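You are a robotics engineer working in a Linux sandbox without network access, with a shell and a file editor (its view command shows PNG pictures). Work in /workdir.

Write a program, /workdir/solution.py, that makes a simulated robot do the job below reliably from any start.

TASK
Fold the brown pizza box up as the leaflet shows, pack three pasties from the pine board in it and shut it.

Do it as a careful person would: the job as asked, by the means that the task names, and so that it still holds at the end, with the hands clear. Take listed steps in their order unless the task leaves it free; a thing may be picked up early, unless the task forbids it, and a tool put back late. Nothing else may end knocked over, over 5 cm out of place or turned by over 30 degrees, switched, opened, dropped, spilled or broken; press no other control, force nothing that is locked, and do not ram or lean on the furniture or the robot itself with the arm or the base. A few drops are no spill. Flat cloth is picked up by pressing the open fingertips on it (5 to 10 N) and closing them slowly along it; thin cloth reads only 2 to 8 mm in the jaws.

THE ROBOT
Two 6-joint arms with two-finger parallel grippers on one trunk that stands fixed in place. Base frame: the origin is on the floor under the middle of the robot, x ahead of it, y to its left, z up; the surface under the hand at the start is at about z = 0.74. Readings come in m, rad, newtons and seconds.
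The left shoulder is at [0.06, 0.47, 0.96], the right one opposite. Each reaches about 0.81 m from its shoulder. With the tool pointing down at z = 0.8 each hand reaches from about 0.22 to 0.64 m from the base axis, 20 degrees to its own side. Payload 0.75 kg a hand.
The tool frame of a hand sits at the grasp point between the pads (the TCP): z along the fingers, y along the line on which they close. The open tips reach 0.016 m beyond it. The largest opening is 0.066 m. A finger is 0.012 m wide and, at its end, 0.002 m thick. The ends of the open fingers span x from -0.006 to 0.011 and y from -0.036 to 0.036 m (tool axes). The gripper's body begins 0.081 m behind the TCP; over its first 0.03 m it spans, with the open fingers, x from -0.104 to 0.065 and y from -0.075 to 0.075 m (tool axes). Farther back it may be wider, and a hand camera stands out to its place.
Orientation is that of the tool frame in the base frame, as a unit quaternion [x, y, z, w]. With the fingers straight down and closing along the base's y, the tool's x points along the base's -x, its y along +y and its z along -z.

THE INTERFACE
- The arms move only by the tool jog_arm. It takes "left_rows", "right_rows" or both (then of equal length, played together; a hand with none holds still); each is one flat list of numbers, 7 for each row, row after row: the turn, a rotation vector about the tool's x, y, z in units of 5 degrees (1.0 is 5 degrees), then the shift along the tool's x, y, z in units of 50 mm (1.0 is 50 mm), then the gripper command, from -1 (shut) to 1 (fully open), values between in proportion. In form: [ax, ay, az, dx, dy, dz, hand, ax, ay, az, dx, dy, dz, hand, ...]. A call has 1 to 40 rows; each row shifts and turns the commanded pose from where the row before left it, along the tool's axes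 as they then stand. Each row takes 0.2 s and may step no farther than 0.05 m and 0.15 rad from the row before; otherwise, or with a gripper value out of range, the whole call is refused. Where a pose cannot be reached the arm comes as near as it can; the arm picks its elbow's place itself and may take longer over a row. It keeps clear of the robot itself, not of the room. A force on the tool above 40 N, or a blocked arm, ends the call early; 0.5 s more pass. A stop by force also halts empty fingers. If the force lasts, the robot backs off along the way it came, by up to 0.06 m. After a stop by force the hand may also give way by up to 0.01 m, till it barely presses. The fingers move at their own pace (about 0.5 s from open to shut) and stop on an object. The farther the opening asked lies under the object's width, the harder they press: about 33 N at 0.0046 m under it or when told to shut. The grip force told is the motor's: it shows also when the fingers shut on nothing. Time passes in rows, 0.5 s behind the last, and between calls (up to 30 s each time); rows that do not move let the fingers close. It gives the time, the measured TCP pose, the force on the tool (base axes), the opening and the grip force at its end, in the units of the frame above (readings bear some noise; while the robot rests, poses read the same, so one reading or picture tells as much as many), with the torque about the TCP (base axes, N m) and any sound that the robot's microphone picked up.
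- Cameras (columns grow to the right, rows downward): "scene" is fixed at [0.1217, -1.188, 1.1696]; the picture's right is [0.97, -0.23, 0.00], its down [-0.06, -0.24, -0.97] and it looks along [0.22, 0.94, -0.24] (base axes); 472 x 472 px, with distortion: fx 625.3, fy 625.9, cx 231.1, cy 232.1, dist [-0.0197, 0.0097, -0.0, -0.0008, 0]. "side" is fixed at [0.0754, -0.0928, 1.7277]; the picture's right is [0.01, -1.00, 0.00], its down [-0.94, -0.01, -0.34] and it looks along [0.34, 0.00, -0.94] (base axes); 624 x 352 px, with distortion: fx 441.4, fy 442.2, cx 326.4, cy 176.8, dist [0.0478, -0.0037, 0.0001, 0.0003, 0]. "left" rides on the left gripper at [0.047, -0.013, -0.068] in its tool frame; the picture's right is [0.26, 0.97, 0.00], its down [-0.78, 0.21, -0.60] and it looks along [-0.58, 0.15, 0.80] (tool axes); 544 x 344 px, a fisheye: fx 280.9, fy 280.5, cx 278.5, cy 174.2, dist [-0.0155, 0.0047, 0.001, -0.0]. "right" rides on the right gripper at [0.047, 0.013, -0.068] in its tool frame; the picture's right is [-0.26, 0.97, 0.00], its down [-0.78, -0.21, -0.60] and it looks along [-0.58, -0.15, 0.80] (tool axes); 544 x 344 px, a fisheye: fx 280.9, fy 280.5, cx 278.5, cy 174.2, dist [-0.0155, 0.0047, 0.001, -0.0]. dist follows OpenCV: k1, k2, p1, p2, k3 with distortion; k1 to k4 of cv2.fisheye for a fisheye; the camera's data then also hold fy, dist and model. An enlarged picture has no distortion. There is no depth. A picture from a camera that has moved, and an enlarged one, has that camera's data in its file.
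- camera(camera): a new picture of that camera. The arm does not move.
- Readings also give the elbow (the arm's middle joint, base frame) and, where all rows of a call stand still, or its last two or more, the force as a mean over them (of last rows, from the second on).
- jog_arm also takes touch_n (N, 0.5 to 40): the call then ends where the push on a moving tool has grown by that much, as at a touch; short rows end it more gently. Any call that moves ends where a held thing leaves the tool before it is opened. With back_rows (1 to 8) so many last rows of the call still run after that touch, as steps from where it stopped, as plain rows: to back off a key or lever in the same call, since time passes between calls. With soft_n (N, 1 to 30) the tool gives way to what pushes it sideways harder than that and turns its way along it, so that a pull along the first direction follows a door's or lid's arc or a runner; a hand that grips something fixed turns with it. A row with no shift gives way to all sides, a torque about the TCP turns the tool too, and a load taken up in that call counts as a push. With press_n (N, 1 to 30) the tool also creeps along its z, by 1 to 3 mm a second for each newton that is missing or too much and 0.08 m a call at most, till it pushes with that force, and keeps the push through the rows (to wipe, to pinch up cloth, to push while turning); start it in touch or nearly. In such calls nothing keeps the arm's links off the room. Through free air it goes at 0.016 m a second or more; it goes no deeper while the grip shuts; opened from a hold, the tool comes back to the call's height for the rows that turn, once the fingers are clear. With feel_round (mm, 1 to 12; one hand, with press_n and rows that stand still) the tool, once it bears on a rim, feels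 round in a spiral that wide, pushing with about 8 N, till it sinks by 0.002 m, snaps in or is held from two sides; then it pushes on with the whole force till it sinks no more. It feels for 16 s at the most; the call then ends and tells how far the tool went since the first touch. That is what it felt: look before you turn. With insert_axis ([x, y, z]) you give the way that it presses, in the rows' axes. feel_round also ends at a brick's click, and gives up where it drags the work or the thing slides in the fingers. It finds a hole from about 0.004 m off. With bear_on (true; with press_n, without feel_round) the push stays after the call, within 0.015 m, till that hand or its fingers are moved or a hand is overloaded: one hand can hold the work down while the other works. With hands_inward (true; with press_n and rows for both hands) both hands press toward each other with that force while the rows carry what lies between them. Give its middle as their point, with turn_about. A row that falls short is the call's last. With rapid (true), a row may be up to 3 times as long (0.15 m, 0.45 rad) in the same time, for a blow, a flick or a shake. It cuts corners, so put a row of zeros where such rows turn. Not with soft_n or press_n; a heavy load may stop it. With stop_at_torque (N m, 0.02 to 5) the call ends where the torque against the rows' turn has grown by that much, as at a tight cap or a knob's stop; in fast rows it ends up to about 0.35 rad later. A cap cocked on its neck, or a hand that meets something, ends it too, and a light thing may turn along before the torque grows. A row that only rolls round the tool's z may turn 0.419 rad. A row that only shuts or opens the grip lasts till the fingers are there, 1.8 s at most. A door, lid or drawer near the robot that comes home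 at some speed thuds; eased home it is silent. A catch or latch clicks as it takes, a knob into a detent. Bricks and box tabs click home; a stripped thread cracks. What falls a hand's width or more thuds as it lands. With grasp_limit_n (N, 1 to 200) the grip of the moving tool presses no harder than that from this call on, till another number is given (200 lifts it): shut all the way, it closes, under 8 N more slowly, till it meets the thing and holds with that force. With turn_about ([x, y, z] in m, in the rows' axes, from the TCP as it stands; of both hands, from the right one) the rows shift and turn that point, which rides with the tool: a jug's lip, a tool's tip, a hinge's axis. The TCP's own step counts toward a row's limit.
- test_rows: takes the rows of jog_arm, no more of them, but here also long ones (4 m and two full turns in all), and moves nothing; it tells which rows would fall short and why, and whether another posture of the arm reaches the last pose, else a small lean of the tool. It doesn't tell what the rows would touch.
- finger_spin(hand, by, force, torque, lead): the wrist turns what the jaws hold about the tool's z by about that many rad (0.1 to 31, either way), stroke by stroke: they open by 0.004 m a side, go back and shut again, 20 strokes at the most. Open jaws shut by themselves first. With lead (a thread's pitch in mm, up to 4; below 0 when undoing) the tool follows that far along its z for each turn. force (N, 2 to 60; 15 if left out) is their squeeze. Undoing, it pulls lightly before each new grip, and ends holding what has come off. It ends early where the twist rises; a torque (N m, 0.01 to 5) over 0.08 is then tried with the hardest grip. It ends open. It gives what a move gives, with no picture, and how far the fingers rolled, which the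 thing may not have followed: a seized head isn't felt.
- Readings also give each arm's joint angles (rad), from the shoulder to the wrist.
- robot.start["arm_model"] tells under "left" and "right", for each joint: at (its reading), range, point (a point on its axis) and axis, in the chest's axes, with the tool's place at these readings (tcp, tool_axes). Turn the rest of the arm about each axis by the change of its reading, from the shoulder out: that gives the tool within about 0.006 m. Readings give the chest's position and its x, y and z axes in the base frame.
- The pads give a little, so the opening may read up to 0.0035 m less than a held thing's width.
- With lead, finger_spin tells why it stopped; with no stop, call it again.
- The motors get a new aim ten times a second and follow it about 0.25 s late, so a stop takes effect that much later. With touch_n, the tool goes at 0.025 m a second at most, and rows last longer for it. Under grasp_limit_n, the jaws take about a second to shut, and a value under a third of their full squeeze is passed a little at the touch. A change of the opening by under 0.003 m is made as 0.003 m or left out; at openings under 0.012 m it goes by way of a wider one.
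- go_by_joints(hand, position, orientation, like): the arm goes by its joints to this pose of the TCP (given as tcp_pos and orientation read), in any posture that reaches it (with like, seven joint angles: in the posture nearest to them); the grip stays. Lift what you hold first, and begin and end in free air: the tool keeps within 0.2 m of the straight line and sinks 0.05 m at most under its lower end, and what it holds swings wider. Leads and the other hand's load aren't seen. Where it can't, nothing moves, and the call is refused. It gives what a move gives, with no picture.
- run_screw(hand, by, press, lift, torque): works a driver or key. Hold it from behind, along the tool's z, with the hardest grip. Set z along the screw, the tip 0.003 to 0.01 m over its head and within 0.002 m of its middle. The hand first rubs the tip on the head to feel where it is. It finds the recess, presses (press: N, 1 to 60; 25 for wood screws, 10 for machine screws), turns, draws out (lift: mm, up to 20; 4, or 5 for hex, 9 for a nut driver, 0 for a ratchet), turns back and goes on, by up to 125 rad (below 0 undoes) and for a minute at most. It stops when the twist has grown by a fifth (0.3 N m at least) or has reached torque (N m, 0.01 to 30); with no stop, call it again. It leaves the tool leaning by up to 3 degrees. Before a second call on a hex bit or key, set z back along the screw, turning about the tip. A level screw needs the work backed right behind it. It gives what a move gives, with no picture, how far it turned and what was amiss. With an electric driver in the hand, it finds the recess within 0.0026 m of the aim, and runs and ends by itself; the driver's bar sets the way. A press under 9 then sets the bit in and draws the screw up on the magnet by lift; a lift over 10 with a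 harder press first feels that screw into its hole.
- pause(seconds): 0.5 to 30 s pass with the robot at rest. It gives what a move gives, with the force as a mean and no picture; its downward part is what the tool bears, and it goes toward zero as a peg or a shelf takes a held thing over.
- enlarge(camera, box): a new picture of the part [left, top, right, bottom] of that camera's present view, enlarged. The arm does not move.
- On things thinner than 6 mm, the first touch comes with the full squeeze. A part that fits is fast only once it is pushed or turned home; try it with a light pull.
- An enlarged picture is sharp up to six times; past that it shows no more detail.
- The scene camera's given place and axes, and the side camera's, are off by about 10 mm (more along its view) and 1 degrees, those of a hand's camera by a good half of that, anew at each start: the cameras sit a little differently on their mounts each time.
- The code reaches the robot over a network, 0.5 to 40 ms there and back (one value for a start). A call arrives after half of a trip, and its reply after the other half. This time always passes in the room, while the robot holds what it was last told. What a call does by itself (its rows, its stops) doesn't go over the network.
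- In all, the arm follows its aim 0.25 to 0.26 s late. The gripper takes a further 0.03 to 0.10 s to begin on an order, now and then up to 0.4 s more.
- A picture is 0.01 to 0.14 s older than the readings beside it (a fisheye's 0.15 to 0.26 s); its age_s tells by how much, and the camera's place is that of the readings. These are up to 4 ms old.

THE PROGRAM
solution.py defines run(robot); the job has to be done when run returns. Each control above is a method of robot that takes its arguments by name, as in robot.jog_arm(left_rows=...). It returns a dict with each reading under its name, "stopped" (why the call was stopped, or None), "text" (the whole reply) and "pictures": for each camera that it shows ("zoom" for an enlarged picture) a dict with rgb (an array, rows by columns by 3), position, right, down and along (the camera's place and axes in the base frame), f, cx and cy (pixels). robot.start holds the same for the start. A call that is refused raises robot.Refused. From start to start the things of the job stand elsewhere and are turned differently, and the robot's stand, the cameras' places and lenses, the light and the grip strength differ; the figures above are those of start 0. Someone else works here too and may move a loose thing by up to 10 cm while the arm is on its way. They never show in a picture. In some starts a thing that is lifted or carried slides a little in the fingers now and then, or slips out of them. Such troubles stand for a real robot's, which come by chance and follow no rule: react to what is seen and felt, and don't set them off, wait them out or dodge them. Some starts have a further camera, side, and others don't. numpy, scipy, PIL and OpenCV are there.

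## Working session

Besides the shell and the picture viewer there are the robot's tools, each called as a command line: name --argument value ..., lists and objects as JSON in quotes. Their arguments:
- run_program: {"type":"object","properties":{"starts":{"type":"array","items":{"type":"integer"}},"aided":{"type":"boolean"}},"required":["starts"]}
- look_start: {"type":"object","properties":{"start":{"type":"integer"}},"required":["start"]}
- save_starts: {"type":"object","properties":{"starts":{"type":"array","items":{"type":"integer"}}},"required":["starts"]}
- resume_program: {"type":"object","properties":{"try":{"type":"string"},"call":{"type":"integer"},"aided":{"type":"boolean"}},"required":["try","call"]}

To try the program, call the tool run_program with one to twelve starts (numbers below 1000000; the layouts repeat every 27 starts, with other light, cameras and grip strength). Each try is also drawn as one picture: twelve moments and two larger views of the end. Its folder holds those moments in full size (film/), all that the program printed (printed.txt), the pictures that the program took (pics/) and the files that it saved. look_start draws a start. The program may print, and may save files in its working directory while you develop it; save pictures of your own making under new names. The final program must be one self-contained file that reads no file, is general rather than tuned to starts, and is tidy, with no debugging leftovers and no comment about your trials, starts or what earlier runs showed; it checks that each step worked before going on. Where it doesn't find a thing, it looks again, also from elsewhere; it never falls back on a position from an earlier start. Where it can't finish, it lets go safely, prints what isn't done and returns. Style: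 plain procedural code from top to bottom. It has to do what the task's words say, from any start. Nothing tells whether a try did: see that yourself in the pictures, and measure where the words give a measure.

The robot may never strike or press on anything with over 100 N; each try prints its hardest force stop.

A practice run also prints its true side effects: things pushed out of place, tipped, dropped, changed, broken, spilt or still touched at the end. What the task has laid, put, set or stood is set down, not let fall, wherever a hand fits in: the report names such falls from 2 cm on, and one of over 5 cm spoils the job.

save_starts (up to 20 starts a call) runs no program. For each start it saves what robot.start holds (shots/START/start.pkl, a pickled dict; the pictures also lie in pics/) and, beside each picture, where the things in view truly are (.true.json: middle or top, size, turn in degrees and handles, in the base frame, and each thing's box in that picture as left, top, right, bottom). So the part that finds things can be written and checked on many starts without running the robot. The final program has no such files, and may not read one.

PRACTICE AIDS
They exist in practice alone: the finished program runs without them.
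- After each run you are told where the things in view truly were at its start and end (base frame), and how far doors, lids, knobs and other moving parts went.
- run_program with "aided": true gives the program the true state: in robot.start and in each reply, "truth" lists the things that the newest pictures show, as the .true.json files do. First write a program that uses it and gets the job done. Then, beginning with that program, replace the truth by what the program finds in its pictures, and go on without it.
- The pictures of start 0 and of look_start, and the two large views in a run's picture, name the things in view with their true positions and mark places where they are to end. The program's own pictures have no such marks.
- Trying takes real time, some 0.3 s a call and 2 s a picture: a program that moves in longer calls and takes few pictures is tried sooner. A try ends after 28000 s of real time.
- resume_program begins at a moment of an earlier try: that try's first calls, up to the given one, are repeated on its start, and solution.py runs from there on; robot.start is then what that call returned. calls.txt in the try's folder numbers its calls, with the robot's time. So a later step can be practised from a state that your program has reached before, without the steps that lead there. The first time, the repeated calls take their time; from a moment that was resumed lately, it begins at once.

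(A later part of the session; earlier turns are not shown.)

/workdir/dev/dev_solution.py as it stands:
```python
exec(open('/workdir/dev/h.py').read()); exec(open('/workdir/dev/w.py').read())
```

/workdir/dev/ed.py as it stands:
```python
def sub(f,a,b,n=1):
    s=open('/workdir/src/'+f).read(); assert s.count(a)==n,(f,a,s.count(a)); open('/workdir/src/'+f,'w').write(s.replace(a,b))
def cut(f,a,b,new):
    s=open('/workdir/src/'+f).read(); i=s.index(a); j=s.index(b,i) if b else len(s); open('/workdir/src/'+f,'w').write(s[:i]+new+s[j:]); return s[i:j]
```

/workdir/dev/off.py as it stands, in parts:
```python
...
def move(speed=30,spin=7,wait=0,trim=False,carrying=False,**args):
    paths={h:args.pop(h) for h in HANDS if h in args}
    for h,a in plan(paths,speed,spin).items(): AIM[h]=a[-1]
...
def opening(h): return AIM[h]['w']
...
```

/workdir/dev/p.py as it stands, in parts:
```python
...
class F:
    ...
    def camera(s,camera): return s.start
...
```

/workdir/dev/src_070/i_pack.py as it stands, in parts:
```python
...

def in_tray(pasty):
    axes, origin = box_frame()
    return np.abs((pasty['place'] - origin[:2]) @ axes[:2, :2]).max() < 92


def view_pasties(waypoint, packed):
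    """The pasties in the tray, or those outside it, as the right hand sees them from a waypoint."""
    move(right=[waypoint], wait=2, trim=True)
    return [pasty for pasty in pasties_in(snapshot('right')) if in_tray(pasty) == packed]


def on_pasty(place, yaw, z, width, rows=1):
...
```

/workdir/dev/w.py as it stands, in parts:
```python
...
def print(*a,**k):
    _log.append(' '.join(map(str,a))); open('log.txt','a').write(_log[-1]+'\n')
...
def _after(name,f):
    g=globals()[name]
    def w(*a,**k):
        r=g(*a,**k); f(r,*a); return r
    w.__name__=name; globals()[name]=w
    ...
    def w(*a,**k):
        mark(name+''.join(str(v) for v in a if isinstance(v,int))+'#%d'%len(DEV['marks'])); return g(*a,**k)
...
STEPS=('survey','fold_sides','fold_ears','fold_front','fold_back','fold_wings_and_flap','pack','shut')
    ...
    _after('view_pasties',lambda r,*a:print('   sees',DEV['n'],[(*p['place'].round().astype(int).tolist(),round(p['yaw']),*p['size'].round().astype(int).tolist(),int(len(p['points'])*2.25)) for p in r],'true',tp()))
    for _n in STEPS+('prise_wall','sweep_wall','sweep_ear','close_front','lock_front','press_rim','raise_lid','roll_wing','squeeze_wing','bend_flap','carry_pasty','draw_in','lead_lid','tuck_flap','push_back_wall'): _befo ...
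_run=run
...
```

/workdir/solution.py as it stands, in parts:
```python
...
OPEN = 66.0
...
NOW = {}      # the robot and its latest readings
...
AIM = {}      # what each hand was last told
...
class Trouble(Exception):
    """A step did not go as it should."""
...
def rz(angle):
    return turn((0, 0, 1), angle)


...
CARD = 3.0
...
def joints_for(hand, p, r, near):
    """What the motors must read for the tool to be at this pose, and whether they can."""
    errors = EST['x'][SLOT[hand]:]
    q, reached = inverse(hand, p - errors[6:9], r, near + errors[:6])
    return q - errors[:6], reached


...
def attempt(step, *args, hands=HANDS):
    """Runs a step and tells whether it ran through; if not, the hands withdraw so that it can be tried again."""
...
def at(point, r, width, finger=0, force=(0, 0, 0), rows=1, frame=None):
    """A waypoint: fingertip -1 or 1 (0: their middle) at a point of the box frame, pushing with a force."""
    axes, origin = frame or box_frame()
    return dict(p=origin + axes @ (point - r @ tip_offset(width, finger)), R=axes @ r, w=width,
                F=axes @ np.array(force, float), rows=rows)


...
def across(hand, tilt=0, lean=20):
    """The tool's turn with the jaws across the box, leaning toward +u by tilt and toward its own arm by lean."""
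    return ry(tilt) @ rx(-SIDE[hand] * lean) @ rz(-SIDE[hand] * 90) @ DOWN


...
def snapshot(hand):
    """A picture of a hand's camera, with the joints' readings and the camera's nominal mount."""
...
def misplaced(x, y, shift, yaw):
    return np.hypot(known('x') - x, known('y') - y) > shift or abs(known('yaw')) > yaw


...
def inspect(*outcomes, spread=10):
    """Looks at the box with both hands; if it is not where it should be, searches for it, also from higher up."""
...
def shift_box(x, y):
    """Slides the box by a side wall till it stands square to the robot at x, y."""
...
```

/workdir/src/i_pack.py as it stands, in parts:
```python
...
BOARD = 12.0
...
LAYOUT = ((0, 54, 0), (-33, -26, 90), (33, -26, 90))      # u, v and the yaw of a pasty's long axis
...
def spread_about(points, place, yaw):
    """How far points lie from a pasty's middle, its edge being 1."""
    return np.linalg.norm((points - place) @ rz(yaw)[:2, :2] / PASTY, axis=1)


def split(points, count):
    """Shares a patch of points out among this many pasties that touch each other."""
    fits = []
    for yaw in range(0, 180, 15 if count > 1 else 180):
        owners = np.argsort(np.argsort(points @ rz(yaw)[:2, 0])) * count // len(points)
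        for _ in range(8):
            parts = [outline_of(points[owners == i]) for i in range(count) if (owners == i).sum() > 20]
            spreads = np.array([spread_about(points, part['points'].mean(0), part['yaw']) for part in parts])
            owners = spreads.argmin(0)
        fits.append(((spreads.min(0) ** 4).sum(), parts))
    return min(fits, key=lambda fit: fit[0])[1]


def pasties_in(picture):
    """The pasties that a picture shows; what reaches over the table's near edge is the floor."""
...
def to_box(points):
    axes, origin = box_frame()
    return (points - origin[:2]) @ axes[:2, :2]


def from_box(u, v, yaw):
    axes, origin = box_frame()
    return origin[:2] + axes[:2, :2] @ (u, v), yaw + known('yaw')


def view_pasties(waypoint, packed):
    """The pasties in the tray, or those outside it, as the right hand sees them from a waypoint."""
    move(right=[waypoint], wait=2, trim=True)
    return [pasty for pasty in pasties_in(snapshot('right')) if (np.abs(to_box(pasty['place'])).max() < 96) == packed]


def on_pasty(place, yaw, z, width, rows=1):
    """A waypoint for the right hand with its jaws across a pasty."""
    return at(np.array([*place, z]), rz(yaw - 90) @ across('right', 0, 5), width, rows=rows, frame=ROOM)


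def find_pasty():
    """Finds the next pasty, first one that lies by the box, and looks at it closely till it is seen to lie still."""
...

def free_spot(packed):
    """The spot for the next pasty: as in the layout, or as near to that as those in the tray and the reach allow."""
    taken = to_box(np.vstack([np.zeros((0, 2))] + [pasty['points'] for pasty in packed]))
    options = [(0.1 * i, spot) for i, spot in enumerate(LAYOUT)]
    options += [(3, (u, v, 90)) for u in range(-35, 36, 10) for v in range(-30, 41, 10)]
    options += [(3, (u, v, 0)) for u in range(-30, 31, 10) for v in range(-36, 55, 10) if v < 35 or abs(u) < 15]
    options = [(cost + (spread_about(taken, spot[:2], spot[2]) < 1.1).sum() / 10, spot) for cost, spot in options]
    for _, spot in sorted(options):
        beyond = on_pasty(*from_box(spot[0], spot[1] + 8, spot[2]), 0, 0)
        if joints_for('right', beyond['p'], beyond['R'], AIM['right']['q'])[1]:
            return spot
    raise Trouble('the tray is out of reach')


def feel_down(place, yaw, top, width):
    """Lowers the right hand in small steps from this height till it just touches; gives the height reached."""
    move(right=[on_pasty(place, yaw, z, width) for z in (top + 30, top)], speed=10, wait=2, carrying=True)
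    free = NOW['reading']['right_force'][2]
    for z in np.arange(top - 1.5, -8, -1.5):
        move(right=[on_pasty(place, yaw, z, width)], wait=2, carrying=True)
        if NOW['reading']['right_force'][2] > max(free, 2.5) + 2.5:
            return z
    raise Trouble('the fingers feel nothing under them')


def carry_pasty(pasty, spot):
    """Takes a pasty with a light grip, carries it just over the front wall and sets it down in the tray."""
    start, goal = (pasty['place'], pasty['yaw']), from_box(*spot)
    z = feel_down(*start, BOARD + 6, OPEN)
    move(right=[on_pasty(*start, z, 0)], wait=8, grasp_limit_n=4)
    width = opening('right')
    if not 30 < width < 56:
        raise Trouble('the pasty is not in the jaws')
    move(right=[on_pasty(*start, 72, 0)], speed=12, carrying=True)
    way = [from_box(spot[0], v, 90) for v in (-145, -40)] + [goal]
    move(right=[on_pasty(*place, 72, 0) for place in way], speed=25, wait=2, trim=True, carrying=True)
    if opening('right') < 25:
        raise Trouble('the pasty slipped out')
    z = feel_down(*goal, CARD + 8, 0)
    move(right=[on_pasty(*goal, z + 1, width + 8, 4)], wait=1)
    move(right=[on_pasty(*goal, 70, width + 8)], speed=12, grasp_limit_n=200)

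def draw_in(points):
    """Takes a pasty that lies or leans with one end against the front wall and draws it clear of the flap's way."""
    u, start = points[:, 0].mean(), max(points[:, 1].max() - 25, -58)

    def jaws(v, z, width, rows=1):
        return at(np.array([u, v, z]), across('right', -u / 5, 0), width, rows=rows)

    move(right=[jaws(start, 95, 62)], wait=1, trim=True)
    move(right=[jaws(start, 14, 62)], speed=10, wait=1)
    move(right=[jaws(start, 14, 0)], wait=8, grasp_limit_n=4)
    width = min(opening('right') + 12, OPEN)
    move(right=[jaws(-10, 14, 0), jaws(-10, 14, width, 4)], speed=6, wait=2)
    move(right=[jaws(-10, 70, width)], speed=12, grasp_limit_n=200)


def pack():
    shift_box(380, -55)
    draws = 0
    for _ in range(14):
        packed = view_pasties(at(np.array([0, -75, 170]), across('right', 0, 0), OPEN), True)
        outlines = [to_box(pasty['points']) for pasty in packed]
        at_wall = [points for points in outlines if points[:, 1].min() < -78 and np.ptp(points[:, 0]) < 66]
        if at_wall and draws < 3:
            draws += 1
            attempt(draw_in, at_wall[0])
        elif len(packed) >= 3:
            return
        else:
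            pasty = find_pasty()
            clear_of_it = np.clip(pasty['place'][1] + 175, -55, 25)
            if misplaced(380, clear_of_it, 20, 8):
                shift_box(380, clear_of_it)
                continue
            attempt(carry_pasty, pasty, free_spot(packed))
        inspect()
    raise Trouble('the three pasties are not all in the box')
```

View /workdir/t.png

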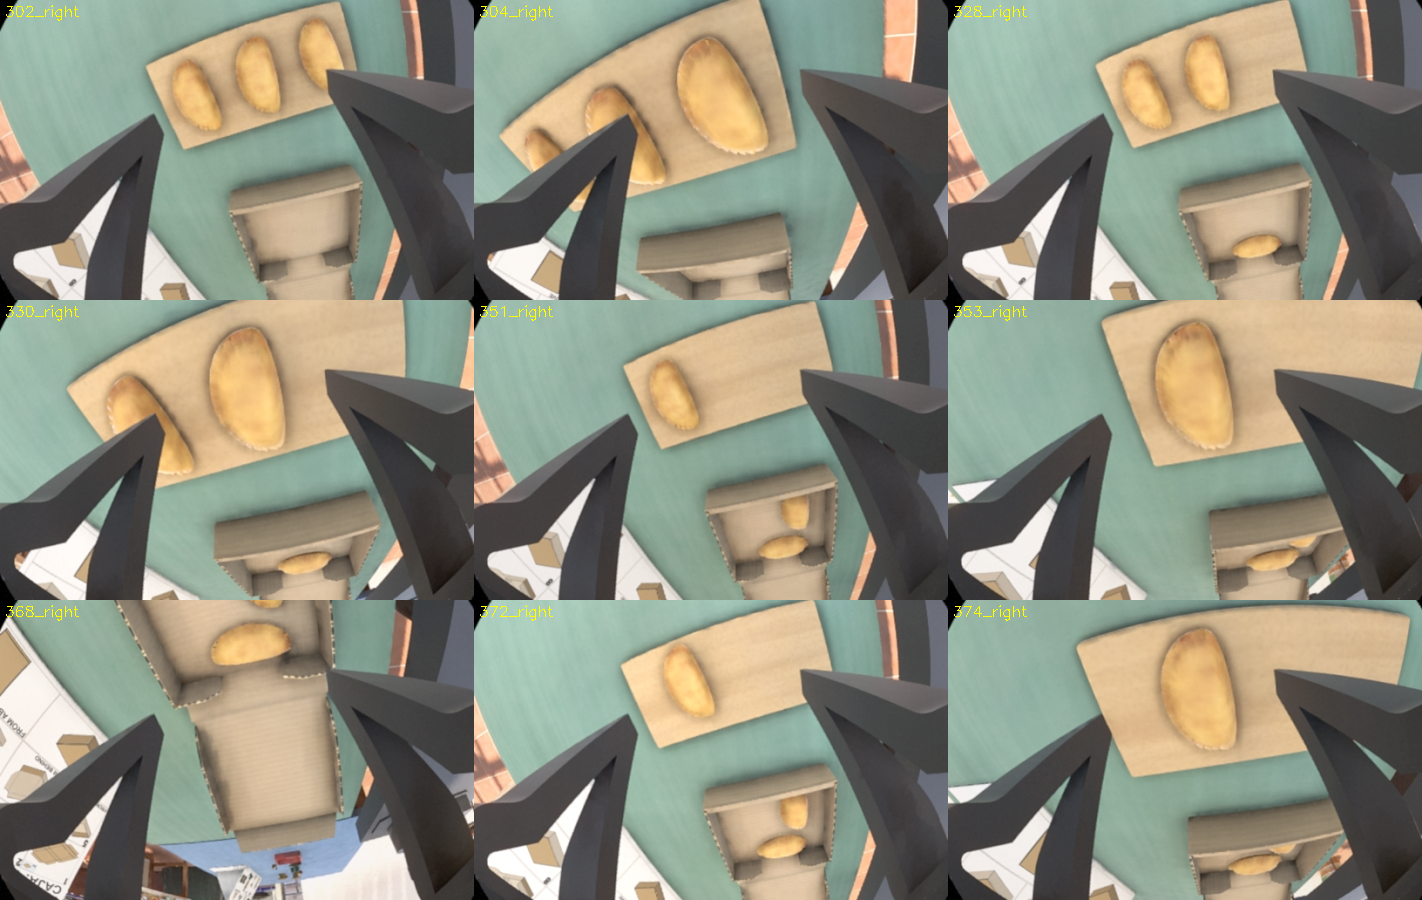

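```bash
cd /workdir; cp -r src dev/src_073; python - <<'E'
import sys; sys.path.insert(0,'dev')
from ed import *
f='i_pack.py'
sub(f,'''def split(points, count):''','''def under_fingers(points, place, yaw, width):
    """How many points lie where the fingers come down on either side of a pasty."""
    along, aside = np.abs((points - place) @ rz(yaw)[:2, :2]).T
    return ((along < 12) & (aside > width / 2 - 3) & (aside < width / 2 + 9)).sum()


def points_of(pasties):
    return np.vstack([np.zeros((0, 2))] + [pasty['points'] for pasty in pasties])


def split(points, count):''')
cut(f,"def view_pasties(","def on_pasty(",'''def in_tray(pasty):
    return np.abs(to_box(pasty['place'])).max() < 96


def view_pasties(waypoint, packed):
    """The pasties in the tray, or those outside it, as the right hand sees them from a waypoint."""
    move(right=[waypoint], wait=2, trim=True)
    return [pasty for pasty in pasties_in(snapshot('right')) if in_tray(pasty) == packed]


''')
cut(f,"def free_spot(","def draw_in(",'''def free_spot(packed):
    """The spot for the next pasty: as in the layout, or as near to that as those in the tray and the reach allow."""
    taken = to_box(points_of(packed))
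    options = [(0.1 * i, *spot) for i, spot in enumerate(LAYOUT)]
    options += [(3, u, v, 90) for u in range(-35, 36, 10) for v in range(-30, 41, 10)]
    options += [(3, u, v, 0) for u in range(-30, 31, 10) for v in range(-36, 55, 10) if v < 35 or abs(u) < 15]
    options = [(cost + (spread_about(taken, (u, v), yaw) < 1.1).sum() / 10 + under_fingers(taken, (u, v), yaw, 46) / 3,
                u, v, yaw) for cost, u, v, yaw in options]
    for _, u, v, yaw in sorted(options):
        beyond = on_pasty(*from_box(u, v + 8, yaw), 0, 0)
        if joints_for('right', beyond['p'], beyond['R'], AIM['right']['q'])[1]:
            return u, v, yaw
    raise Trouble('the tray is out of reach')


def astray(pasty, packed):
    """Whether a pasty lies across the layout's spots, with room for the fingers to take it again."""
    place, yaw = pasty['place'], pasty['yaw']
    fingers = to_box(place + np.outer((-55, 55), rz(yaw)[:2, 1]))
    return min(spread_about(to_box(pasty['points']), spot[:2], spot[2]).max() for spot in LAYOUT) > 1.55 \\
        and (fingers > -90).all() and (fingers < (90, 115)).all() and not under_fingers(points_of(packed), place, yaw, OPEN)


def feel_down(place, yaw, top, width):
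    """Lowers the right hand in small steps from this height till it just touches; gives the height reached."""
    move(right=[on_pasty(place, yaw, top, width)], speed=10, wait=2, carrying=True)
    free = NOW['reading']['right_force'][2]
    for z in np.arange(top - 1.5, -8, -1.5):
        move(right=[on_pasty(place, yaw, z, width)], wait=2, carrying=True)
        if NOW['reading']['right_force'][2] > np.clip(free, 2.5, 6) + 2.5:
            return z
    raise Trouble('the fingers feel nothing under them')


def take_pasty(pasty):
    """Makes sure from just above a pasty that it still lies there and takes it with a light grip."""
    place, yaw = pasty['place'], pasty['yaw']
    move(right=[on_pasty(place, yaw, 70, OPEN)])
    seen = view_pasties(on_pasty(place, yaw, 48, OPEN), in_tray(pasty))
    if all(np.linalg.norm(p['place'] - place) > 14 for p in seen) or under_fingers(points_of(seen), place, yaw, OPEN) > 10:
        raise Trouble('the pasty is not between the fingers')
    z = feel_down(place, yaw, BOARD + 30, OPEN)
    if z > BOARD + 9:
        raise Trouble('a finger has come down on something')
    move(right=[on_pasty(place, yaw, z, 0)], wait=8, grasp_limit_n=4)
    if not 30 < opening('right') < 56:
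        raise Trouble('the pasty is not in the jaws')


def carry_pasty(pasty, spot):
    """Carries a pasty just over the front wall, unless it is in the tray already, and sets it down at its spot."""
    take_pasty(pasty)
    width, goal = opening('right'), from_box(*spot)
    height, way = (35, []) if in_tray(pasty) else (72, [from_box(spot[0], v, 90) for v in (-145, -40)])
    move(right=[on_pasty(pasty['place'], pasty['yaw'], height, 0)], speed=12, carrying=True)
    move(right=[on_pasty(*place, height, 0) for place in way + [goal]], speed=25, wait=2, trim=True, carrying=True)
    if opening('right') < 25:
        raise Trouble('the pasty slipped out')
    z = feel_down(*goal, CARD + 8, 0)
    move(right=[on_pasty(*goal, z + 1, width + 8, 4)], wait=1)
    move(right=[on_pasty(*goal, 70, width + 8)], speed=12, grasp_limit_n=200)


''')
cut(f,"def pack():",None,'''def fetch_pasty(packed):
    """Packs one more pasty, or first slides the box to where it leaves the fingers room to take it."""
    pasty = find_pasty()
    y = np.clip(pasty['place'][1] + 175, -55, 25)
    if misplaced(380, y, 20, 8):
        shift_box(380, y)
    else:
        attempt(carry_pasty, pasty, free_spot(packed))


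def pack():
    shift_box(380, -55)
    draws = corrections = 0
    for _ in range(18):
        packed = view_pasties(at(np.array([0, -75, 170]), across('right', 0, 0), OPEN), True)
        outlines = [to_box(pasty['points']) for pasty in packed]
        at_wall = [points for points in outlines if points[:, 1].min() < -78 and np.ptp(points[:, 0]) < 66]
        stray = next((pasty for pasty in packed if astray(pasty, packed)), None)
        if at_wall and draws < 3:
            draws += 1
            attempt(draw_in, at_wall[0])
        elif len(packed) >= 3:
            return
        elif stray and corrections < 3:
            corrections += 1
            attempt(carry_pasty, stray, free_spot([pasty for pasty in packed if pasty is not stray]))
        else:
            fetch_pasty(packed)
        inspect()
    raise Trouble('the three pasties are not all in the box')


''')
E
python - <<'E'
s=open('/workdir/dev/w.py').read()
if 'under_fingers' not in s:
    s=s.replace("    for _n in STEPS+","    _after('under_fingers',lambda r,*a:a[3]==OPEN and print('   under',r,'aside',(lambda L:(lambda M:[round(float(v)) for v in (*M.min(0),*M.max(0))] if len(M) else '')(L[np.abs(L[:,1])<42]))((a[0]-a[1])@rz(a[2])[:2,:2])))\n    _after('check_grip',lambda r,*a:print('   grip',a[1],round(opening(a[0]),1)))\n    for _n in STEPS+")
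    open('/workdir/dev/w.py','w').write(s)
E
cat dev/dev_solution.py; cp dev/dev_solution.py solution.py; python -c "
exec(open('/workdir/dev/off.py').read())"
```

```text
exec(open('/workdir/dev/h.py').read()); exec(open('/workdir/dev/w.py').read())
```

run_program --starts '[23,22,127,1]' --aided true

```text
start 23: the program ran to its end; ended at 708 s after 378 calls; force stops 0; side effects: none; picture: runs/074_start23/film.png
truly, at the start (base frame, m): brown pizza box middle [0.338, -0.041, 0.741], turned 13.0 degrees; pasty middle [0.398, -0.307, 0.764], turned -90.0 degrees; brown pizza box inside top [0.337, -0.039, 0.743], turned 13.0 degrees; pasty middle [0.477, -0.3, 0.764], turned -82.0 degrees; pasty middle [0.318, -0.314, 0.764], turned -79.0 degrees; brown pizza box left side middle [0.225, -0.067, 0.741], turned to 0.0 degrees (shut 90.0, open 0.0); brown pizza box back wall middle [0.31, 0.077, 0.741], turned to -0.0 degrees (shut 90.0, open 0.0); brown pizza box left back ear middle [0.198, 0.05, 0.741], turned to 0.0 degrees (shut 90.0, open 0.0); pine board middle [0.398, -0.307, 0.746], turned -85.0 degrees; brown pizza box front wall middle [0.365, -0.159, 0.741], turned to -0.0 degrees (shut 90.0, open 0.0); brown pizza box left front ear middle [0.253, -0.187, 0.741], turned to -0.0 degrees (shut 90.0, open 0.0); brown pizza box right side middle [0.45, -0.015, 0.741], turned to 0.0 degrees (shut 90.0, open 0.0); brown pizza box wall top middle [0.371, -0.185, 0.741], turned to -0.0 degrees (shut 90.0, open 0.0); brown pizza box right back ear middle [0.423, 0.102, 0.741], turned to 0.0 degrees (shut 90.0, open 0.0); brown pizza box inner wall middle [0.377, -0.212, 0.741], turned to 0.0 degrees (shut 90.0, open 0.0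); brown pizza box right front ear middle [0.478, -0.134, 0.741], turned to -0.0 degrees (shut 90.0, open 0.0)
truly, at the end (base frame, m): brown pizza box middle [0.378, -0.052, 0.741], turned -1.0 degrees; pasty middle [0.378, 0.006, 0.755], turned 180.0 degrees; brown pizza box inside top [0.378, -0.05, 0.743], turned -1.0 degrees; pasty middle [0.342, -0.08, 0.755], turned -91.0 degrees; pasty middle [0.408, -0.077, 0.755], turned -90.0 degrees; brown pizza box wall top middle [0.377, -0.145, 0.79], turned to 86.5 degrees (shut 90.0, open 0.0); brown pizza box lid flap middle [0.377, -0.137, 0.771], turned to 87.3 degrees (shut 90.0, open 0.0); brown pizza box front wall middle [0.377, -0.149, 0.766], turned to 89.4 degrees (shut 90.0, open 0.0); brown pizza box inner wall middle [0.377, -0.141, 0.766], turned to 92.6 degrees (shut 90.0, open 0.0); brown pizza box left front ear middle [0.314, -0.144, 0.766], turned to 89.6 degrees (shut 90.0, open 0.0); brown pizza box right front ear middle [0.439, -0.146, 0.766], turned to 89.6 degrees (shut 90.0, open 0.0); brown pizza box lid middle [0.378, -0.045, 0.79], turned to 92.2 degrees (shut 90.0, open 0.0); brown pizza box left lid wing middle [0.293, -0.046, 0.771], turned to 95.1 degrees (shut 90.0, open 0.0); brown pizza box left side middle [0.287, -0.05, 0.766], turned to 89.4 degrees (shut 90.0, open 0.0); pine board middle [0.396, -0.307, 0.746], turned -85.0 degrees; brown pizza box right lid wing middle [0.464, -0.049, 0.771], turned to 95.0 degrees (shut 90.0, open 0.0)
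truly, parts that move: brown pizza box left side turns from 90 (shut) to 0 (open) degrees: 0 at the start, 0 to 146 on the way, 89.4 at the end; brown pizza box back wall turns from 90 (shut) to 0 (open) degrees: -0 at the start, -0.9 to 90.5 on the way, 87.4 at the end; brown pizza box left back ear turns from 90 (shut) to 0 (open) degrees: 0 at the start, -27.4 to 168.4 on the way, 89.4 at the end; brown pizza box front wall turns from 90 (shut) to 0 (open) degrees: -0 at the start, -0 to 90.5 on the way, 89.4 at the end; brown pizza box left front ear turns from 90 (shut) to 0 (open) degrees: -0 at the start, -26.1 to 154.6 on the way, 89.6 at the end; brown pizza box right side turns from 90 (shut) to 0 (open) degrees: 0 at the start, 0 to 139.8 on the way, 89.2 at the end; brown pizza box wall top turns from 90 (shut) to 0 (open) degrees: -0 at the start, -0 to 97.4 on the way, 86.5 at the end; brown pizza box right back ear turns from 90 (shut) to 0 (open) degrees: 0 at the start, -10.9 to 170.5 on the way, 89.5 at the end
The box is folded, packed and shut.
[end: call 378, 708 s]
   true fr=89 ri=86 in=93 ba=87 li=92 fl=87 ne=89 nfe=90 nbe=89 nw=95 fa=89 ffe=90 fbe=90 fw=95 box 378,-52,-1 est 377.4,-58.8,-1.2

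start 22: the program ran to its end; ended at 700 s after 380 calls; force stops 0; side effects: none; picture: runs/074_start22/film.png
truly, at the start (base frame, m): brown pizza box middle [0.422, 0.022, 0.741], turned 34.0 degrees; pasty middle [0.496, -0.321, 0.764], turned -70.0 degrees; brown pizza box inside top [0.421, 0.024, 0.743], turned 34.0 degrees; pasty middle [0.344, -0.369, 0.764], turned -67.0 degrees; pasty middle [0.42, -0.345, 0.764], turned -78.0 degrees; brown pizza box left side middle [0.326, -0.042, 0.741], turned to 0.0 degrees (shut 90.0, open 0.0); brown pizza box back wall middle [0.355, 0.123, 0.741], turned to -0.0 degrees (shut 90.0, open 0.0); brown pizza box left back ear middle [0.259, 0.059, 0.741], turned to 0.0 degrees (shut 90.0, open 0.0); pine board middle [0.42, -0.345, 0.746], turned -73.0 degrees; brown pizza box right side middle [0.518, 0.087, 0.741], turned to 0.0 degrees (shut 90.0, open 0.0); brown pizza box front wall middle [0.489, -0.078, 0.741], turned to -0.0 degrees (shut 90.0, open 0.0); brown pizza box left front ear middle [0.394, -0.143, 0.741], turned to -0.0 degrees (shut 90.0, open 0.0); brown pizza box right back ear middle [0.451, 0.187, 0.741], turned to 0.0 degrees (shut 90.0, open 0.0); brown pizza box lid middle [0.291, 0.219, 0.741], turned to 0.0 degrees (shut 90.0, open 0.0); brown pizza box left lid wing middle [0.201, 0.163, 0.741], turned to 0.0 degrees (shut 90.0, open 0.0); brown pizza box wall top middle [0.504, -0.101, 0.741], turned to -0.0 degrees (shut 90.0, open 0.0)
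truly, at the end (base frame, m): brown pizza box middle [0.374, -0.055, 0.741], turned -1.0 degrees; pasty middle [0.368, 0.003, 0.755], turned 178.0 degrees; brown pizza box inside top [0.374, -0.053, 0.743], turned -1.0 degrees; pasty middle [0.338, -0.081, 0.755], turned -90.0 degrees; pasty middle [0.404, -0.082, 0.755], turned -91.0 degrees; brown pizza box wall top middle [0.373, -0.149, 0.79], turned to 89.4 degrees (shut 90.0, open 0.0); brown pizza box front wall middle [0.373, -0.152, 0.766], turned to 89.4 degrees (shut 90.0, open 0.0); brown pizza box inner wall middle [0.373, -0.145, 0.766], turned to 89.7 degrees (shut 90.0, open 0.0); brown pizza box lid flap middle [0.373, -0.14, 0.766], turned to 85.9 degrees (shut 90.0, open 0.0); brown pizza box left front ear middle [0.31, -0.148, 0.766], turned to 89.6 degrees (shut 90.0, open 0.0); brown pizza box right front ear middle [0.435, -0.149, 0.766], turned to 89.6 degrees (shut 90.0, open 0.0); brown pizza box lid middle [0.374, -0.048, 0.787], turned to 93.8 degrees (shut 90.0, open 0.0); brown pizza box left lid wing middle [0.288, -0.05, 0.769], turned to 94.6 degrees (shut 90.0, open 0.0); brown pizza box left side middle [0.282, -0.054, 0.766], turned to 89.4 degrees (shut 90.0, open 0.0); brown pizza box right lid wing middle [0.459, -0.052, 0.769], turned to 95.2 degrees (shut 90.0, open 0.0); brown pizza box right side middle [0.465, -0.056, 0.766], turned to 89.4 degrees (shut 90.0, open 0.0)
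truly, parts that move: brown pizza box left side turns from 90 (shut) to 0 (open) degrees: 0 at the start, 0 to 145.5 on the way, 89.4 at the end; brown pizza box back wall turns from 90 (shut) to 0 (open) degrees: -0 at the start, -0.2 to 90.5 on the way, 87.5 at the end; brown pizza box left back ear turns from 90 (shut) to 0 (open) degrees: 0 at the start, -25.9 to 168.2 on the way, 89.5 at the end; brown pizza box right side turns from 90 (shut) to 0 (open) degrees: 0 at the start, 0 to 141.1 on the way, 89.4 at the end; brown pizza box front wall turns from 90 (shut) to 0 (open) degrees: -0 at the start, -0 to 90.5 on the way, 89.4 at the end; brown pizza box left front ear turns from 90 (shut) to 0 (open) degrees: -0 at the start, -26 to 155.2 on the way, 89.6 at the end; brown pizza box right back ear turns from 90 (shut) to 0 (open) degrees: 0 at the start, -13.8 to 168.6 on the way, 89.5 at the end; brown pizza box lid turns from 90 (shut) to 0 (open) degrees: 0 at the start, -3.9 to 93.8 on the way, 93.8 at the end
The box is folded, packed and shut.
[end: call 380, 700 s]
   true fr=89 ri=89 in=90 ba=88 li=94 fl=86 ne=89 nfe=90 nbe=90 nw=95 fa=89 ffe=90 fbe=90 fw=95 box 374,-55,-1 est 377.1,-55.2,-0.2

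start 127: the program ran to its end; ended at 699 s after 379 calls; force stops 0; side effects: none; picture: runs/074_start127/film.png
truly, at the start (base frame, m): brown pizza box middle [0.432, 0.007, 0.741], turned -12.0 degrees; pasty middle [0.449, -0.332, 0.764], turned -86.0 degrees; brown pizza box inside top [0.432, 0.009, 0.743], turned -12.0 degrees; pasty middle [0.37, -0.345, 0.764], turned -75.0 degrees; pasty middle [0.528, -0.319, 0.764], turned -78.0 degrees; brown pizza box left side middle [0.319, 0.032, 0.741], turned to 0.0 degrees (shut 90.0, open 0.0); brown pizza box left front ear middle [0.293, -0.088, 0.741], turned to -0.0 degrees (shut 90.0, open 0.0); brown pizza box front wall middle [0.407, -0.111, 0.741], turned to -0.0 degrees (shut 90.0, open 0.0); brown pizza box left back ear middle [0.345, 0.149, 0.741], turned to 0.0 degrees (shut 90.0, open 0.0); brown pizza box wall top middle [0.401, -0.137, 0.741], turned to -0.0 degrees (shut 90.0, open 0.0); brown pizza box inner wall middle [0.395, -0.164, 0.741], turned to 0.0 degrees (shut 90.0, open 0.0); brown pizza box back wall middle [0.458, 0.125, 0.741], turned to -0.0 degrees (shut 90.0, open 0.0); pine board middle [0.449, -0.332, 0.746], turned -81.0 degrees; brown pizza box right side middle [0.545, -0.017, 0.741], turned to 0.0 degrees (shut 90.0, open 0.0); brown pizza box right front ear middle [0.519, -0.137, 0.741], turned to -0.0 degrees (shut 90.0, open 0.0); brown pizza box left lid wing middle [0.379, 0.264, 0.741], turned to 0.0 degrees (shut 90.0, open 0.0)
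truly, at the end (base frame, m): brown pizza box middle [0.372, -0.049, 0.741], turned 0.0 degrees; pasty middle [0.367, 0.009, 0.755], turned 179.0 degrees; brown pizza box inside top [0.372, -0.047, 0.743], turned 0.0 degrees; pasty middle [0.337, -0.073, 0.755], turned -92.0 degrees; pasty middle [0.403, -0.073, 0.755], turned -91.0 degrees; brown pizza box wall top middle [0.371, -0.142, 0.79], turned to 89.5 degrees (shut 90.0, open 0.0); brown pizza box lid flap middle [0.371, -0.134, 0.77], turned to 87.9 degrees (shut 90.0, open 0.0); brown pizza box front wall middle [0.371, -0.145, 0.766], turned to 89.4 degrees (shut 90.0, open 0.0); brown pizza box inner wall middle [0.371, -0.138, 0.766], turned to 89.7 degrees (shut 90.0, open 0.0); brown pizza box left front ear middle [0.309, -0.142, 0.766], turned to 89.6 degrees (shut 90.0, open 0.0); brown pizza box right front ear middle [0.434, -0.142, 0.766], turned to 89.6 degrees (shut 90.0, open 0.0); brown pizza box lid middle [0.372, -0.042, 0.79], turned to 91.8 degrees (shut 90.0, open 0.0); brown pizza box left lid wing middle [0.287, -0.045, 0.771], turned to 95.4 degrees (shut 90.0, open 0.0); brown pizza box left side middle [0.28, -0.048, 0.766], turned to 89.2 degrees (shut 90.0, open 0.0); brown pizza box right lid wing middle [0.457, -0.046, 0.771], turned to 94.8 degrees (shut 90.0, open 0.0); brown pizza box right side middle [0.464, -0.049, 0.766], turned to 89.2 degrees (shut 90.0, open 0.0)
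truly, parts that move: brown pizza box left side turns from 90 (shut) to 0 (open) degrees: 0 at the start, 0 to 148.5 on the way, 89.2 at the end; brown pizza box left front ear turns from 90 (shut) to 0 (open) degrees: -0 at the start, -35.5 to 157.5 on the way, 89.6 at the end; brown pizza box front wall turns from 90 (shut) to 0 (open) degrees: -0 at the start, -0 to 90.5 on the way, 89.4 at the end; brown pizza box left back ear turns from 90 (shut) to 0 (open) degrees: 0 at the start, -35.7 to 162.3 on the way, 89.4 at the end; brown pizza box wall top turns from 90 (shut) to 0 (open) degrees: -0 at the start, -0 to 97.6 on the way, 89.5 at the end; brown pizza box inner wall turns from 90 (shut) to 0 (open) degrees: 0 at the start, 0 to 109.4 on the way, 89.7 at the end; brown pizza box back wall turns from 90 (shut) to 0 (open) degrees: -0 at the start, -0.2 to 90.5 on the way, 88 at the end; brown pizza box right side turns from 90 (shut) to 0 (open) degrees: 0 at the start, 0 to 140.8 on the way, 89.2 at the end
The box is folded, packed and shut.
[end: call 379, 698 s]
   true fr=89 ri=90 in=90 ba=88 li=92 fl=88 ne=89 nfe=90 nbe=89 nw=95 fa=89 ffe=90 fbe=89 fw=95 box 372,-49,0 est 378.5,-50.8,-0.3

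start 1: the program ran to its end; ended at 701 s after 377 calls; force stops 0; side effects: none; picture: runs/074_start1/film.png
truly, at the start (base frame, m): brown pizza box middle [0.329, -0.002, 0.741], turned -23.0 degrees; pasty middle [0.537, -0.321, 0.764], turned -74.0 degrees; brown pizza box inside top [0.33, -0.001, 0.743], turned -23.0 degrees; pasty middle [0.381, -0.356, 0.764], turned -71.0 degrees; pasty middle [0.459, -0.338, 0.764], turned -82.0 degrees; brown pizza box left side middle [0.223, 0.044, 0.741], turned to 0.0 degrees (shut 90.0, open 0.0); brown pizza box front wall middle [0.281, -0.113, 0.741], turned to -0.0 degrees (shut 90.0, open 0.0); brown pizza box wall top middle [0.27, -0.138, 0.741], turned to -0.0 degrees (shut 90.0, open 0.0); brown pizza box left front ear middle [0.175, -0.069, 0.741], turned to -0.0 degrees (shut 90.0, open 0.0); brown pizza box inner wall middle [0.26, -0.163, 0.741], turned to 0.0 degrees (shut 90.0, open 0.0); brown pizza box right side middle [0.435, -0.048, 0.741], turned to 0.0 degrees (shut 90.0, open 0.0); brown pizza box back wall middle [0.377, 0.109, 0.741], turned to -0.0 degrees (shut 90.0, open 0.0); brown pizza box left back ear middle [0.271, 0.154, 0.741], turned to 0.0 degrees (shut 90.0, open 0.0); brown pizza box right front ear middle [0.387, -0.16, 0.741], turned to -0.0 degrees (shut 90.0, open 0.0); brown pizza box right back ear middle [0.483, 0.062, 0.741], turned to 0.0 degrees (shut 90.0, open 0.0); pine board middle [0.459, -0.338, 0.746], turned -77.0 degrees
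truly, at the end (base frame, m): brown pizza box middle [0.38, -0.052, 0.741], turned 0.0 degrees; pasty middle [0.376, 0.007, 0.755], turned 179.0 degrees; brown pizza box inside top [0.38, -0.05, 0.743], turned 0.0 degrees; pasty middle [0.344, -0.078, 0.755], turned -90.0 degrees; pasty middle [0.412, -0.076, 0.755], turned -91.0 degrees; brown pizza box wall top middle [0.38, -0.145, 0.79], turned to 89.8 degrees (shut 90.0, open 0.0); brown pizza box lid flap middle [0.38, -0.137, 0.769], turned to 87.7 degrees (shut 90.0, open 0.0); brown pizza box front wall middle [0.38, -0.148, 0.766], turned to 89.4 degrees (shut 90.0, open 0.0); brown pizza box inner wall middle [0.38, -0.141, 0.766], turned to 89.4 degrees (shut 90.0, open 0.0); brown pizza box left front ear middle [0.317, -0.145, 0.766], turned to 89.6 degrees (shut 90.0, open 0.0); brown pizza box right front ear middle [0.442, -0.145, 0.766], turned to 89.6 degrees (shut 90.0, open 0.0); brown pizza box lid middle [0.38, -0.045, 0.789], turned to 92.1 degrees (shut 90.0, open 0.0); brown pizza box left lid wing middle [0.294, -0.048, 0.77], turned to 94.1 degrees (shut 90.0, open 0.0); brown pizza box left side middle [0.288, -0.052, 0.766], turned to 89.2 degrees (shut 90.0, open 0.0); brown pizza box right lid wing middle [0.465, -0.048, 0.77], turned to 95.4 degrees (shut 90.0, open 0.0); brown pizza box right side middle [0.472, -0.052, 0.766], turned to 89.2 degrees (shut 90.0, open 0.0)
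truly, parts that move: brown pizza box left side turns from 90 (shut) to 0 (open) degrees: 0 at the start, 0 to 147.5 on the way, 89.2 at the end; brown pizza box front wall turns from 90 (shut) to 0 (open) degrees: -0 at the start, -0 to 90.5 on the way, 89.4 at the end; brown pizza box wall top turns from 90 (shut) to 0 (open) degrees: -0 at the start, -0 to 97.1 on the way, 89.8 at the end; brown pizza box left front ear turns from 90 (shut) to 0 (open) degrees: -0 at the start, -30.7 to 158.3 on the way, 89.6 at the end; brown pizza box inner wall turns from 90 (shut) to 0 (open) degrees: 0 at the start, 0 to 109 on the way, 89.4 at the end; brown pizza box right side turns from 90 (shut) to 0 (open) degrees: 0 at the start, 0 to 141.3 on the way, 89.2 at the end; brown pizza box back wall turns from 90 (shut) to 0 (open) degrees: -0 at the start, -0.5 to 90.5 on the way, 88.2 at the end; brown pizza box left back ear turns from 90 (shut) to 0 (open) degrees: 0 at the start, -31.4 to 170.2 on the way, 89.4 at the end
The box is folded, packed and shut.
[end: call 377, 701 s]
   true fr=89 ri=90 in=89 ba=88 li=92 fl=88 ne=89 nfe=90 nbe=89 nw=94 fa=89 ffe=90 fbe=89 fw=95 box 380,-52,0 est 380.3,-52.1,0.2
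```

```bash
cd /workdir; for r in 23 22 127 1; do echo == $r; grep -E "!!|under|felt|grip|pasty:" runs/074_start$r/log.txt | grep -v "side wall" | cut -c1-130 | tr '\n' '|' | sed 's/  */ /g'; echo; done; sed -n '/\[pack/,/\[shut/p' runs/074_start23/log.txt | grep sees | cut -c1-230; cat dev/fmax.py
```

```text
== 23
 !! 161 heard: click, click| grip the near wing 1.8| grip the near wing 2.2| grip the far wing 1.8| grip the far wing 2.2| grip the near wing 5.0| grip the far wing 6.8| grip the flap 1.8| grip the flap 2.2| under 0 aside [-37, -23, 46, 22]| felt 265 13.5 [-0.8, 0.7, 12.0] [ -60. -265.1 15. ]| felt 273 5.0 [-1.3, -3.5, 6.1] [-0.2 54.4 7.1]| under 0 aside [-38, -23, 46, 23]| felt 306 15.0 [-0.4, -1.0, 5.6] [ 15.4 -254.7 16.7]| felt 315 3.5 [-0.5, -0.9, 7.6] [-34.9 -26.8 7. ]| under 0 aside [-35, -23, 48, 24]| felt 346 18.0 [-1.9, -0.7, 5.8] [ 95.5 -251. 17.5]| felt 354 5.0 [-3.8, -4.1, 7.0] [ 31. -26.9 8.1]|
== 22
 !! 149 stopped in row 30 (right hand): the held thing left the tool; the commanded pose is now the measured one| !! 151 stopped in row 8 (right hand): the held thing left the tool; the commanded pose is now the measured one| !! 157 heard: click, click| grip the near wing 2.0| grip the near wing 2.0| grip the far wing 2.0| grip the far wing 2.0| grip the near wing 5.8| grip the far wing 6.5| grip the flap 2.0| grip the flap 2.0| under 0 aside [-44, -23, 47, 23]| felt 269 13.5 [-0.8, -1.3, 7.4] [ -30.6 -314.2 15.1]| felt 277 5.0 [0.3, 1.5, 6.6] [-1.3 55.5 7.2]| under 0 aside [-45, -23, 48, 23]| felt 310 15.0 [-0.5, -1.0, 5.5] [ 46.1 -292.5 16.1]| felt 317 6.5 [-1.0, -2.4, 7.6] [-33.9 -27.1 7. ]| under 0 aside [-44, -23, 47, 23]| felt 350 15.0 [-1.5, -0.4, 7.2] [ 121.1 -270. 17.2]| felt 356 8.0 [-2.1, -2.5, 6.5] [ 32.2 -27.3 7.7]|
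== 127
 !! 143 stopped in row 30 (right hand): the held thing left the tool; the commanded pose is now the measured one| !! 150 heard: click, click| grip the near wing 2.0| grip the near wing 2.2| grip the far wing 2.0| grip the far wing 2.0| grip the near wing 6.3| grip the far wing 6.7| grip the flap 2.0| grip the flap 2.0| under 0 aside [-42, -23, 47, 23]| felt 264 10.5 [0.1, -1.5, 10.0] [ -1.8 -290.3 13.2]| felt 271 6.5 [0.8, 2.9, 6.2] [-1.9 54.7 7.2]| under 0 aside [-41, -23, 46, 23]| felt 306 12.0 [-2.1, -1.5, 8.5] [ 76.9 -278.6 13.7]| felt 313 6.5 [-0.5, -0.6, 5.1] [-33.9 -24.8 6.4]| under 0 aside [-41, -22, 46, 23]| felt 347 13.5 [-5.8, -1.4, 6.7] [ 158.4 -267.7 14.1]| felt 355 5.0 [-0.3, 0.5, 5.9] [ 32.5 -26.2 6.5]|
== 1
 !! 153 stopped in row 30 (right hand): the held thing left the tool; the commanded pose is now the measured one| !! 155 stopped in row 8 (right hand): the held thing left the tool; the commanded pose is now the measured one| !! 160 heard: click, click| grip the near wing 2.2| grip the near wing 2.2| grip the far wing 2.2| grip the far wing 2.2| grip the near wing 6.1| grip the far wing 6.8| grip the flap 2.2| grip the flap 2.2| under 0 aside [-38, -23, 45, 23]| felt 264 15.0 [-0.9, -0.7, 5.7] [ 1.6 -301.6 15.3]| felt 273 3.5 [-2.8, -4.4, 5.1] [-0. 54.4 5.7]| under 0 aside [-35, -23, 47, 23]| felt 304 18.0 [-3.0, -0.7, 6.1] [ 76.9 -286.3 16.7]| felt 312 5.0 [-3.5, -3.1, 8.5] [-32.8 -24.9 5.8]| under 0 aside [-33, -22, 47, 24]| felt 344 16.5 [-3.1, -1.0, 6.1] [ 156.2 -272.7 16.9]| felt 353 3.5 [1.8, 0.8, 8.3] [ 33.7 -26.4 6.5]|
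   sees 238 [] true [(398, -307, 764, -90, 0), (477, -300, 764, -82, 0), (318, -314, 764, -79, 0)]
   sees 240 [(314, -324, 88, 83, 47, 2601), (395, -312, 90, 92, 47, 3503), (475, -305, 98, 94, 46, 3559)] true [(398, -307, 764, -90, 0), (477, -300, 764, -82, 0), (318, -314, 764, -79, 0)]
   sees 242 [(316, -320, 101, 90, 45, 3314), (391, -313, 83, 93, 39, 2256)] true [(398, -307, 764, -90, 0), (477, -300, 764, -82, 0), (318, -314, 764, -79, 0)]
   sees 245 [(315, -316, 105, 83, 47, 3084), (394, -318, 73, 83, 52, 2990), (478, -305, 81, 92, 67, 3748)] true [(398, -307, 764, -90, 0), (477, -300, 764, -82, 0), (318, -314, 764, -79, 0)]
   sees 280 [(381, -2, 1, 90, 51, 3615)] true [(380, 5, 755, -179, 0), (477, -300, 764, -82, 0), (398, -307, 764, -90, 0)]
   sees 282 [(396, -312, 90, 93, 45, 3525), (475, -306, 99, 95, 47, 3557)] true [(380, 5, 755, -179, 0), (477, -300, 764, -82, 0), (398, -307, 764, -90, 0)]
   sees 284 [(396, -312, 90, 92, 45, 3422), (474, -306, 95, 93, 42, 2342)] true [(380, 5, 755, -179, 0), (477, -300, 764, -82, 0), (398, -307, 764, -90, 0)]
   sees 287 [(395, -308, 95, 85, 48, 3125), (476, -319, 57, 67, 50, 2184)] true [(380, 5, 755, -179, 0), (477, -300, 764, -82, 0), (398, -307, 764, -90, 0)]
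   sees 322 [(347, -86, 90, 84, 41, 2938), (381, -3, 2, 90, 50, 3575)] true [(380, 5, 755, -179, 0), (345, -80, 755, -90, 0), (477, -300, 764, -82, 0)]
   sees 324 [(474, -306, 99, 95, 46, 3519)] true [(380, 5, 755, -179, 0), (345, -80, 755, -90, 0), (477, -300, 764, -82, 0)]
   sees 326 [(475, -306, 96, 93, 46, 3397)] true [(380, 5, 755, -179, 0), (345, -80, 755, -90, 0), (477, -300, 764, -82, 0)]
   sees 329 [(473, -300, 105, 85, 48, 3123)] true [(380, 5, 755, -179, 0), (345, -80, 755, -90, 0), (477, -300, 764, -82, 0)]
   sees 361 [(347, -86, 91, 87, 41, 2974), (382, -3, 2, 89, 50, 3534), (411, -83, 93, 88, 44, 3136)] true [(380, 5, 755, -179, 0), (345, -80, 755, -90, 0), (412, -76, 755, -89, 0)]
# largest force readings per step over runs
import sys,glob,pickle,re,collections,numpy as np
T=collections.defaultdict(list)
for d in sorted(sum([glob.glob(f'/workdir/runs/{r}*') for r in sys.argv[1:]],[])):
    L=pickle.load(open(d+'/log.pkl','rb'))['log']; M=sorted((m['n'],int(k.split('#')[1]),k.split('#')[0]) for k,m in pickle.load(open(d+'/marks.pkl','rb')).items() if '#' in k)
    B=collections.defaultdict(lambda:(0,0))
    for e in L:
        k=[m[2] for m in M if m[0]<e['n']][-1]
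        for h in ('left','right'): B[k,h]=max(B[k,h],(float(np.linalg.norm(e['r'][h+'_force'])),e['n']))
    for k,v in B.items(): T[k].append((round(v[0]),d.split('/')[-1].replace('_start',':'),v[1]))
for k,v in T.items():
    v.sort(reverse=True)
    if v[0][0]>=22: print(k,'median',v[len(v)//2][0],v[:3])
```

```bash
cd /workdir; cat > solution.py <<'E'
def run(robot):
    s=robot.start
    print(s['right_tcp_pos'],s['right_force'])
    r=robot.camera(camera='right')
    print([(t['centre'],t['yaw'],t.get('tilt')) for t in r['truth'] if t['name'] in('pasty','pine board')])
E
ls runs/073_start22/pics | grep png | sed -n '44,66p' | tr '\n' ' '; sed -n '196,250p' runs/073_start22/calls.txt | tr '\n' ';' | sed 's/ jog_arm//g; s/ s//g'
```

```text
200_right.png 214_left.png 215_right.png 224_left.png 225_right.png 234_left.png 235_right.png 248_left.png 249_right.png 256_left.png 257_right.png 265_left.png 266_right.png 275_left.png 276_right.png 284_left.png 285_right.png 287_right.png 289_right.png 291_right.png 308_left.png 309_right.png 311_right.png 196 400.9;197 400.9 camera;198 400.9 camera;199 405.0;200 407.0;201 413.9;202 415.2;203 416.6;204 417.7;205 418.8;206 420.1;207 421.6;208 425.2;209 425.2 camera;210 425.2 camera;211 429.5;212 431.4;213 438.3;214 441.7;215 443.4;216 446.9;217 447.0 camera;218 447.0 camera;219 451.1;220 453.0;221 460.0;222 463.3;223 465.0;224 468.6;225 468.6 camera;226 468.6 camera;227 472.7;228 474.5;229 476.2;230 482.9;231 487.2;232 488.8;233 492.3;234 492.3 camera;235 492.3 camera;236 494.6;237 497.8;238 498.7;239 501.6;240 504.4;241 506.3;242 506.3 camera;243 506.3 camera;244 508.0;245 508.0 camera;246 510.6;247 510.6 camera;248 512.8;249 512.8 camera;250 515.5;
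```

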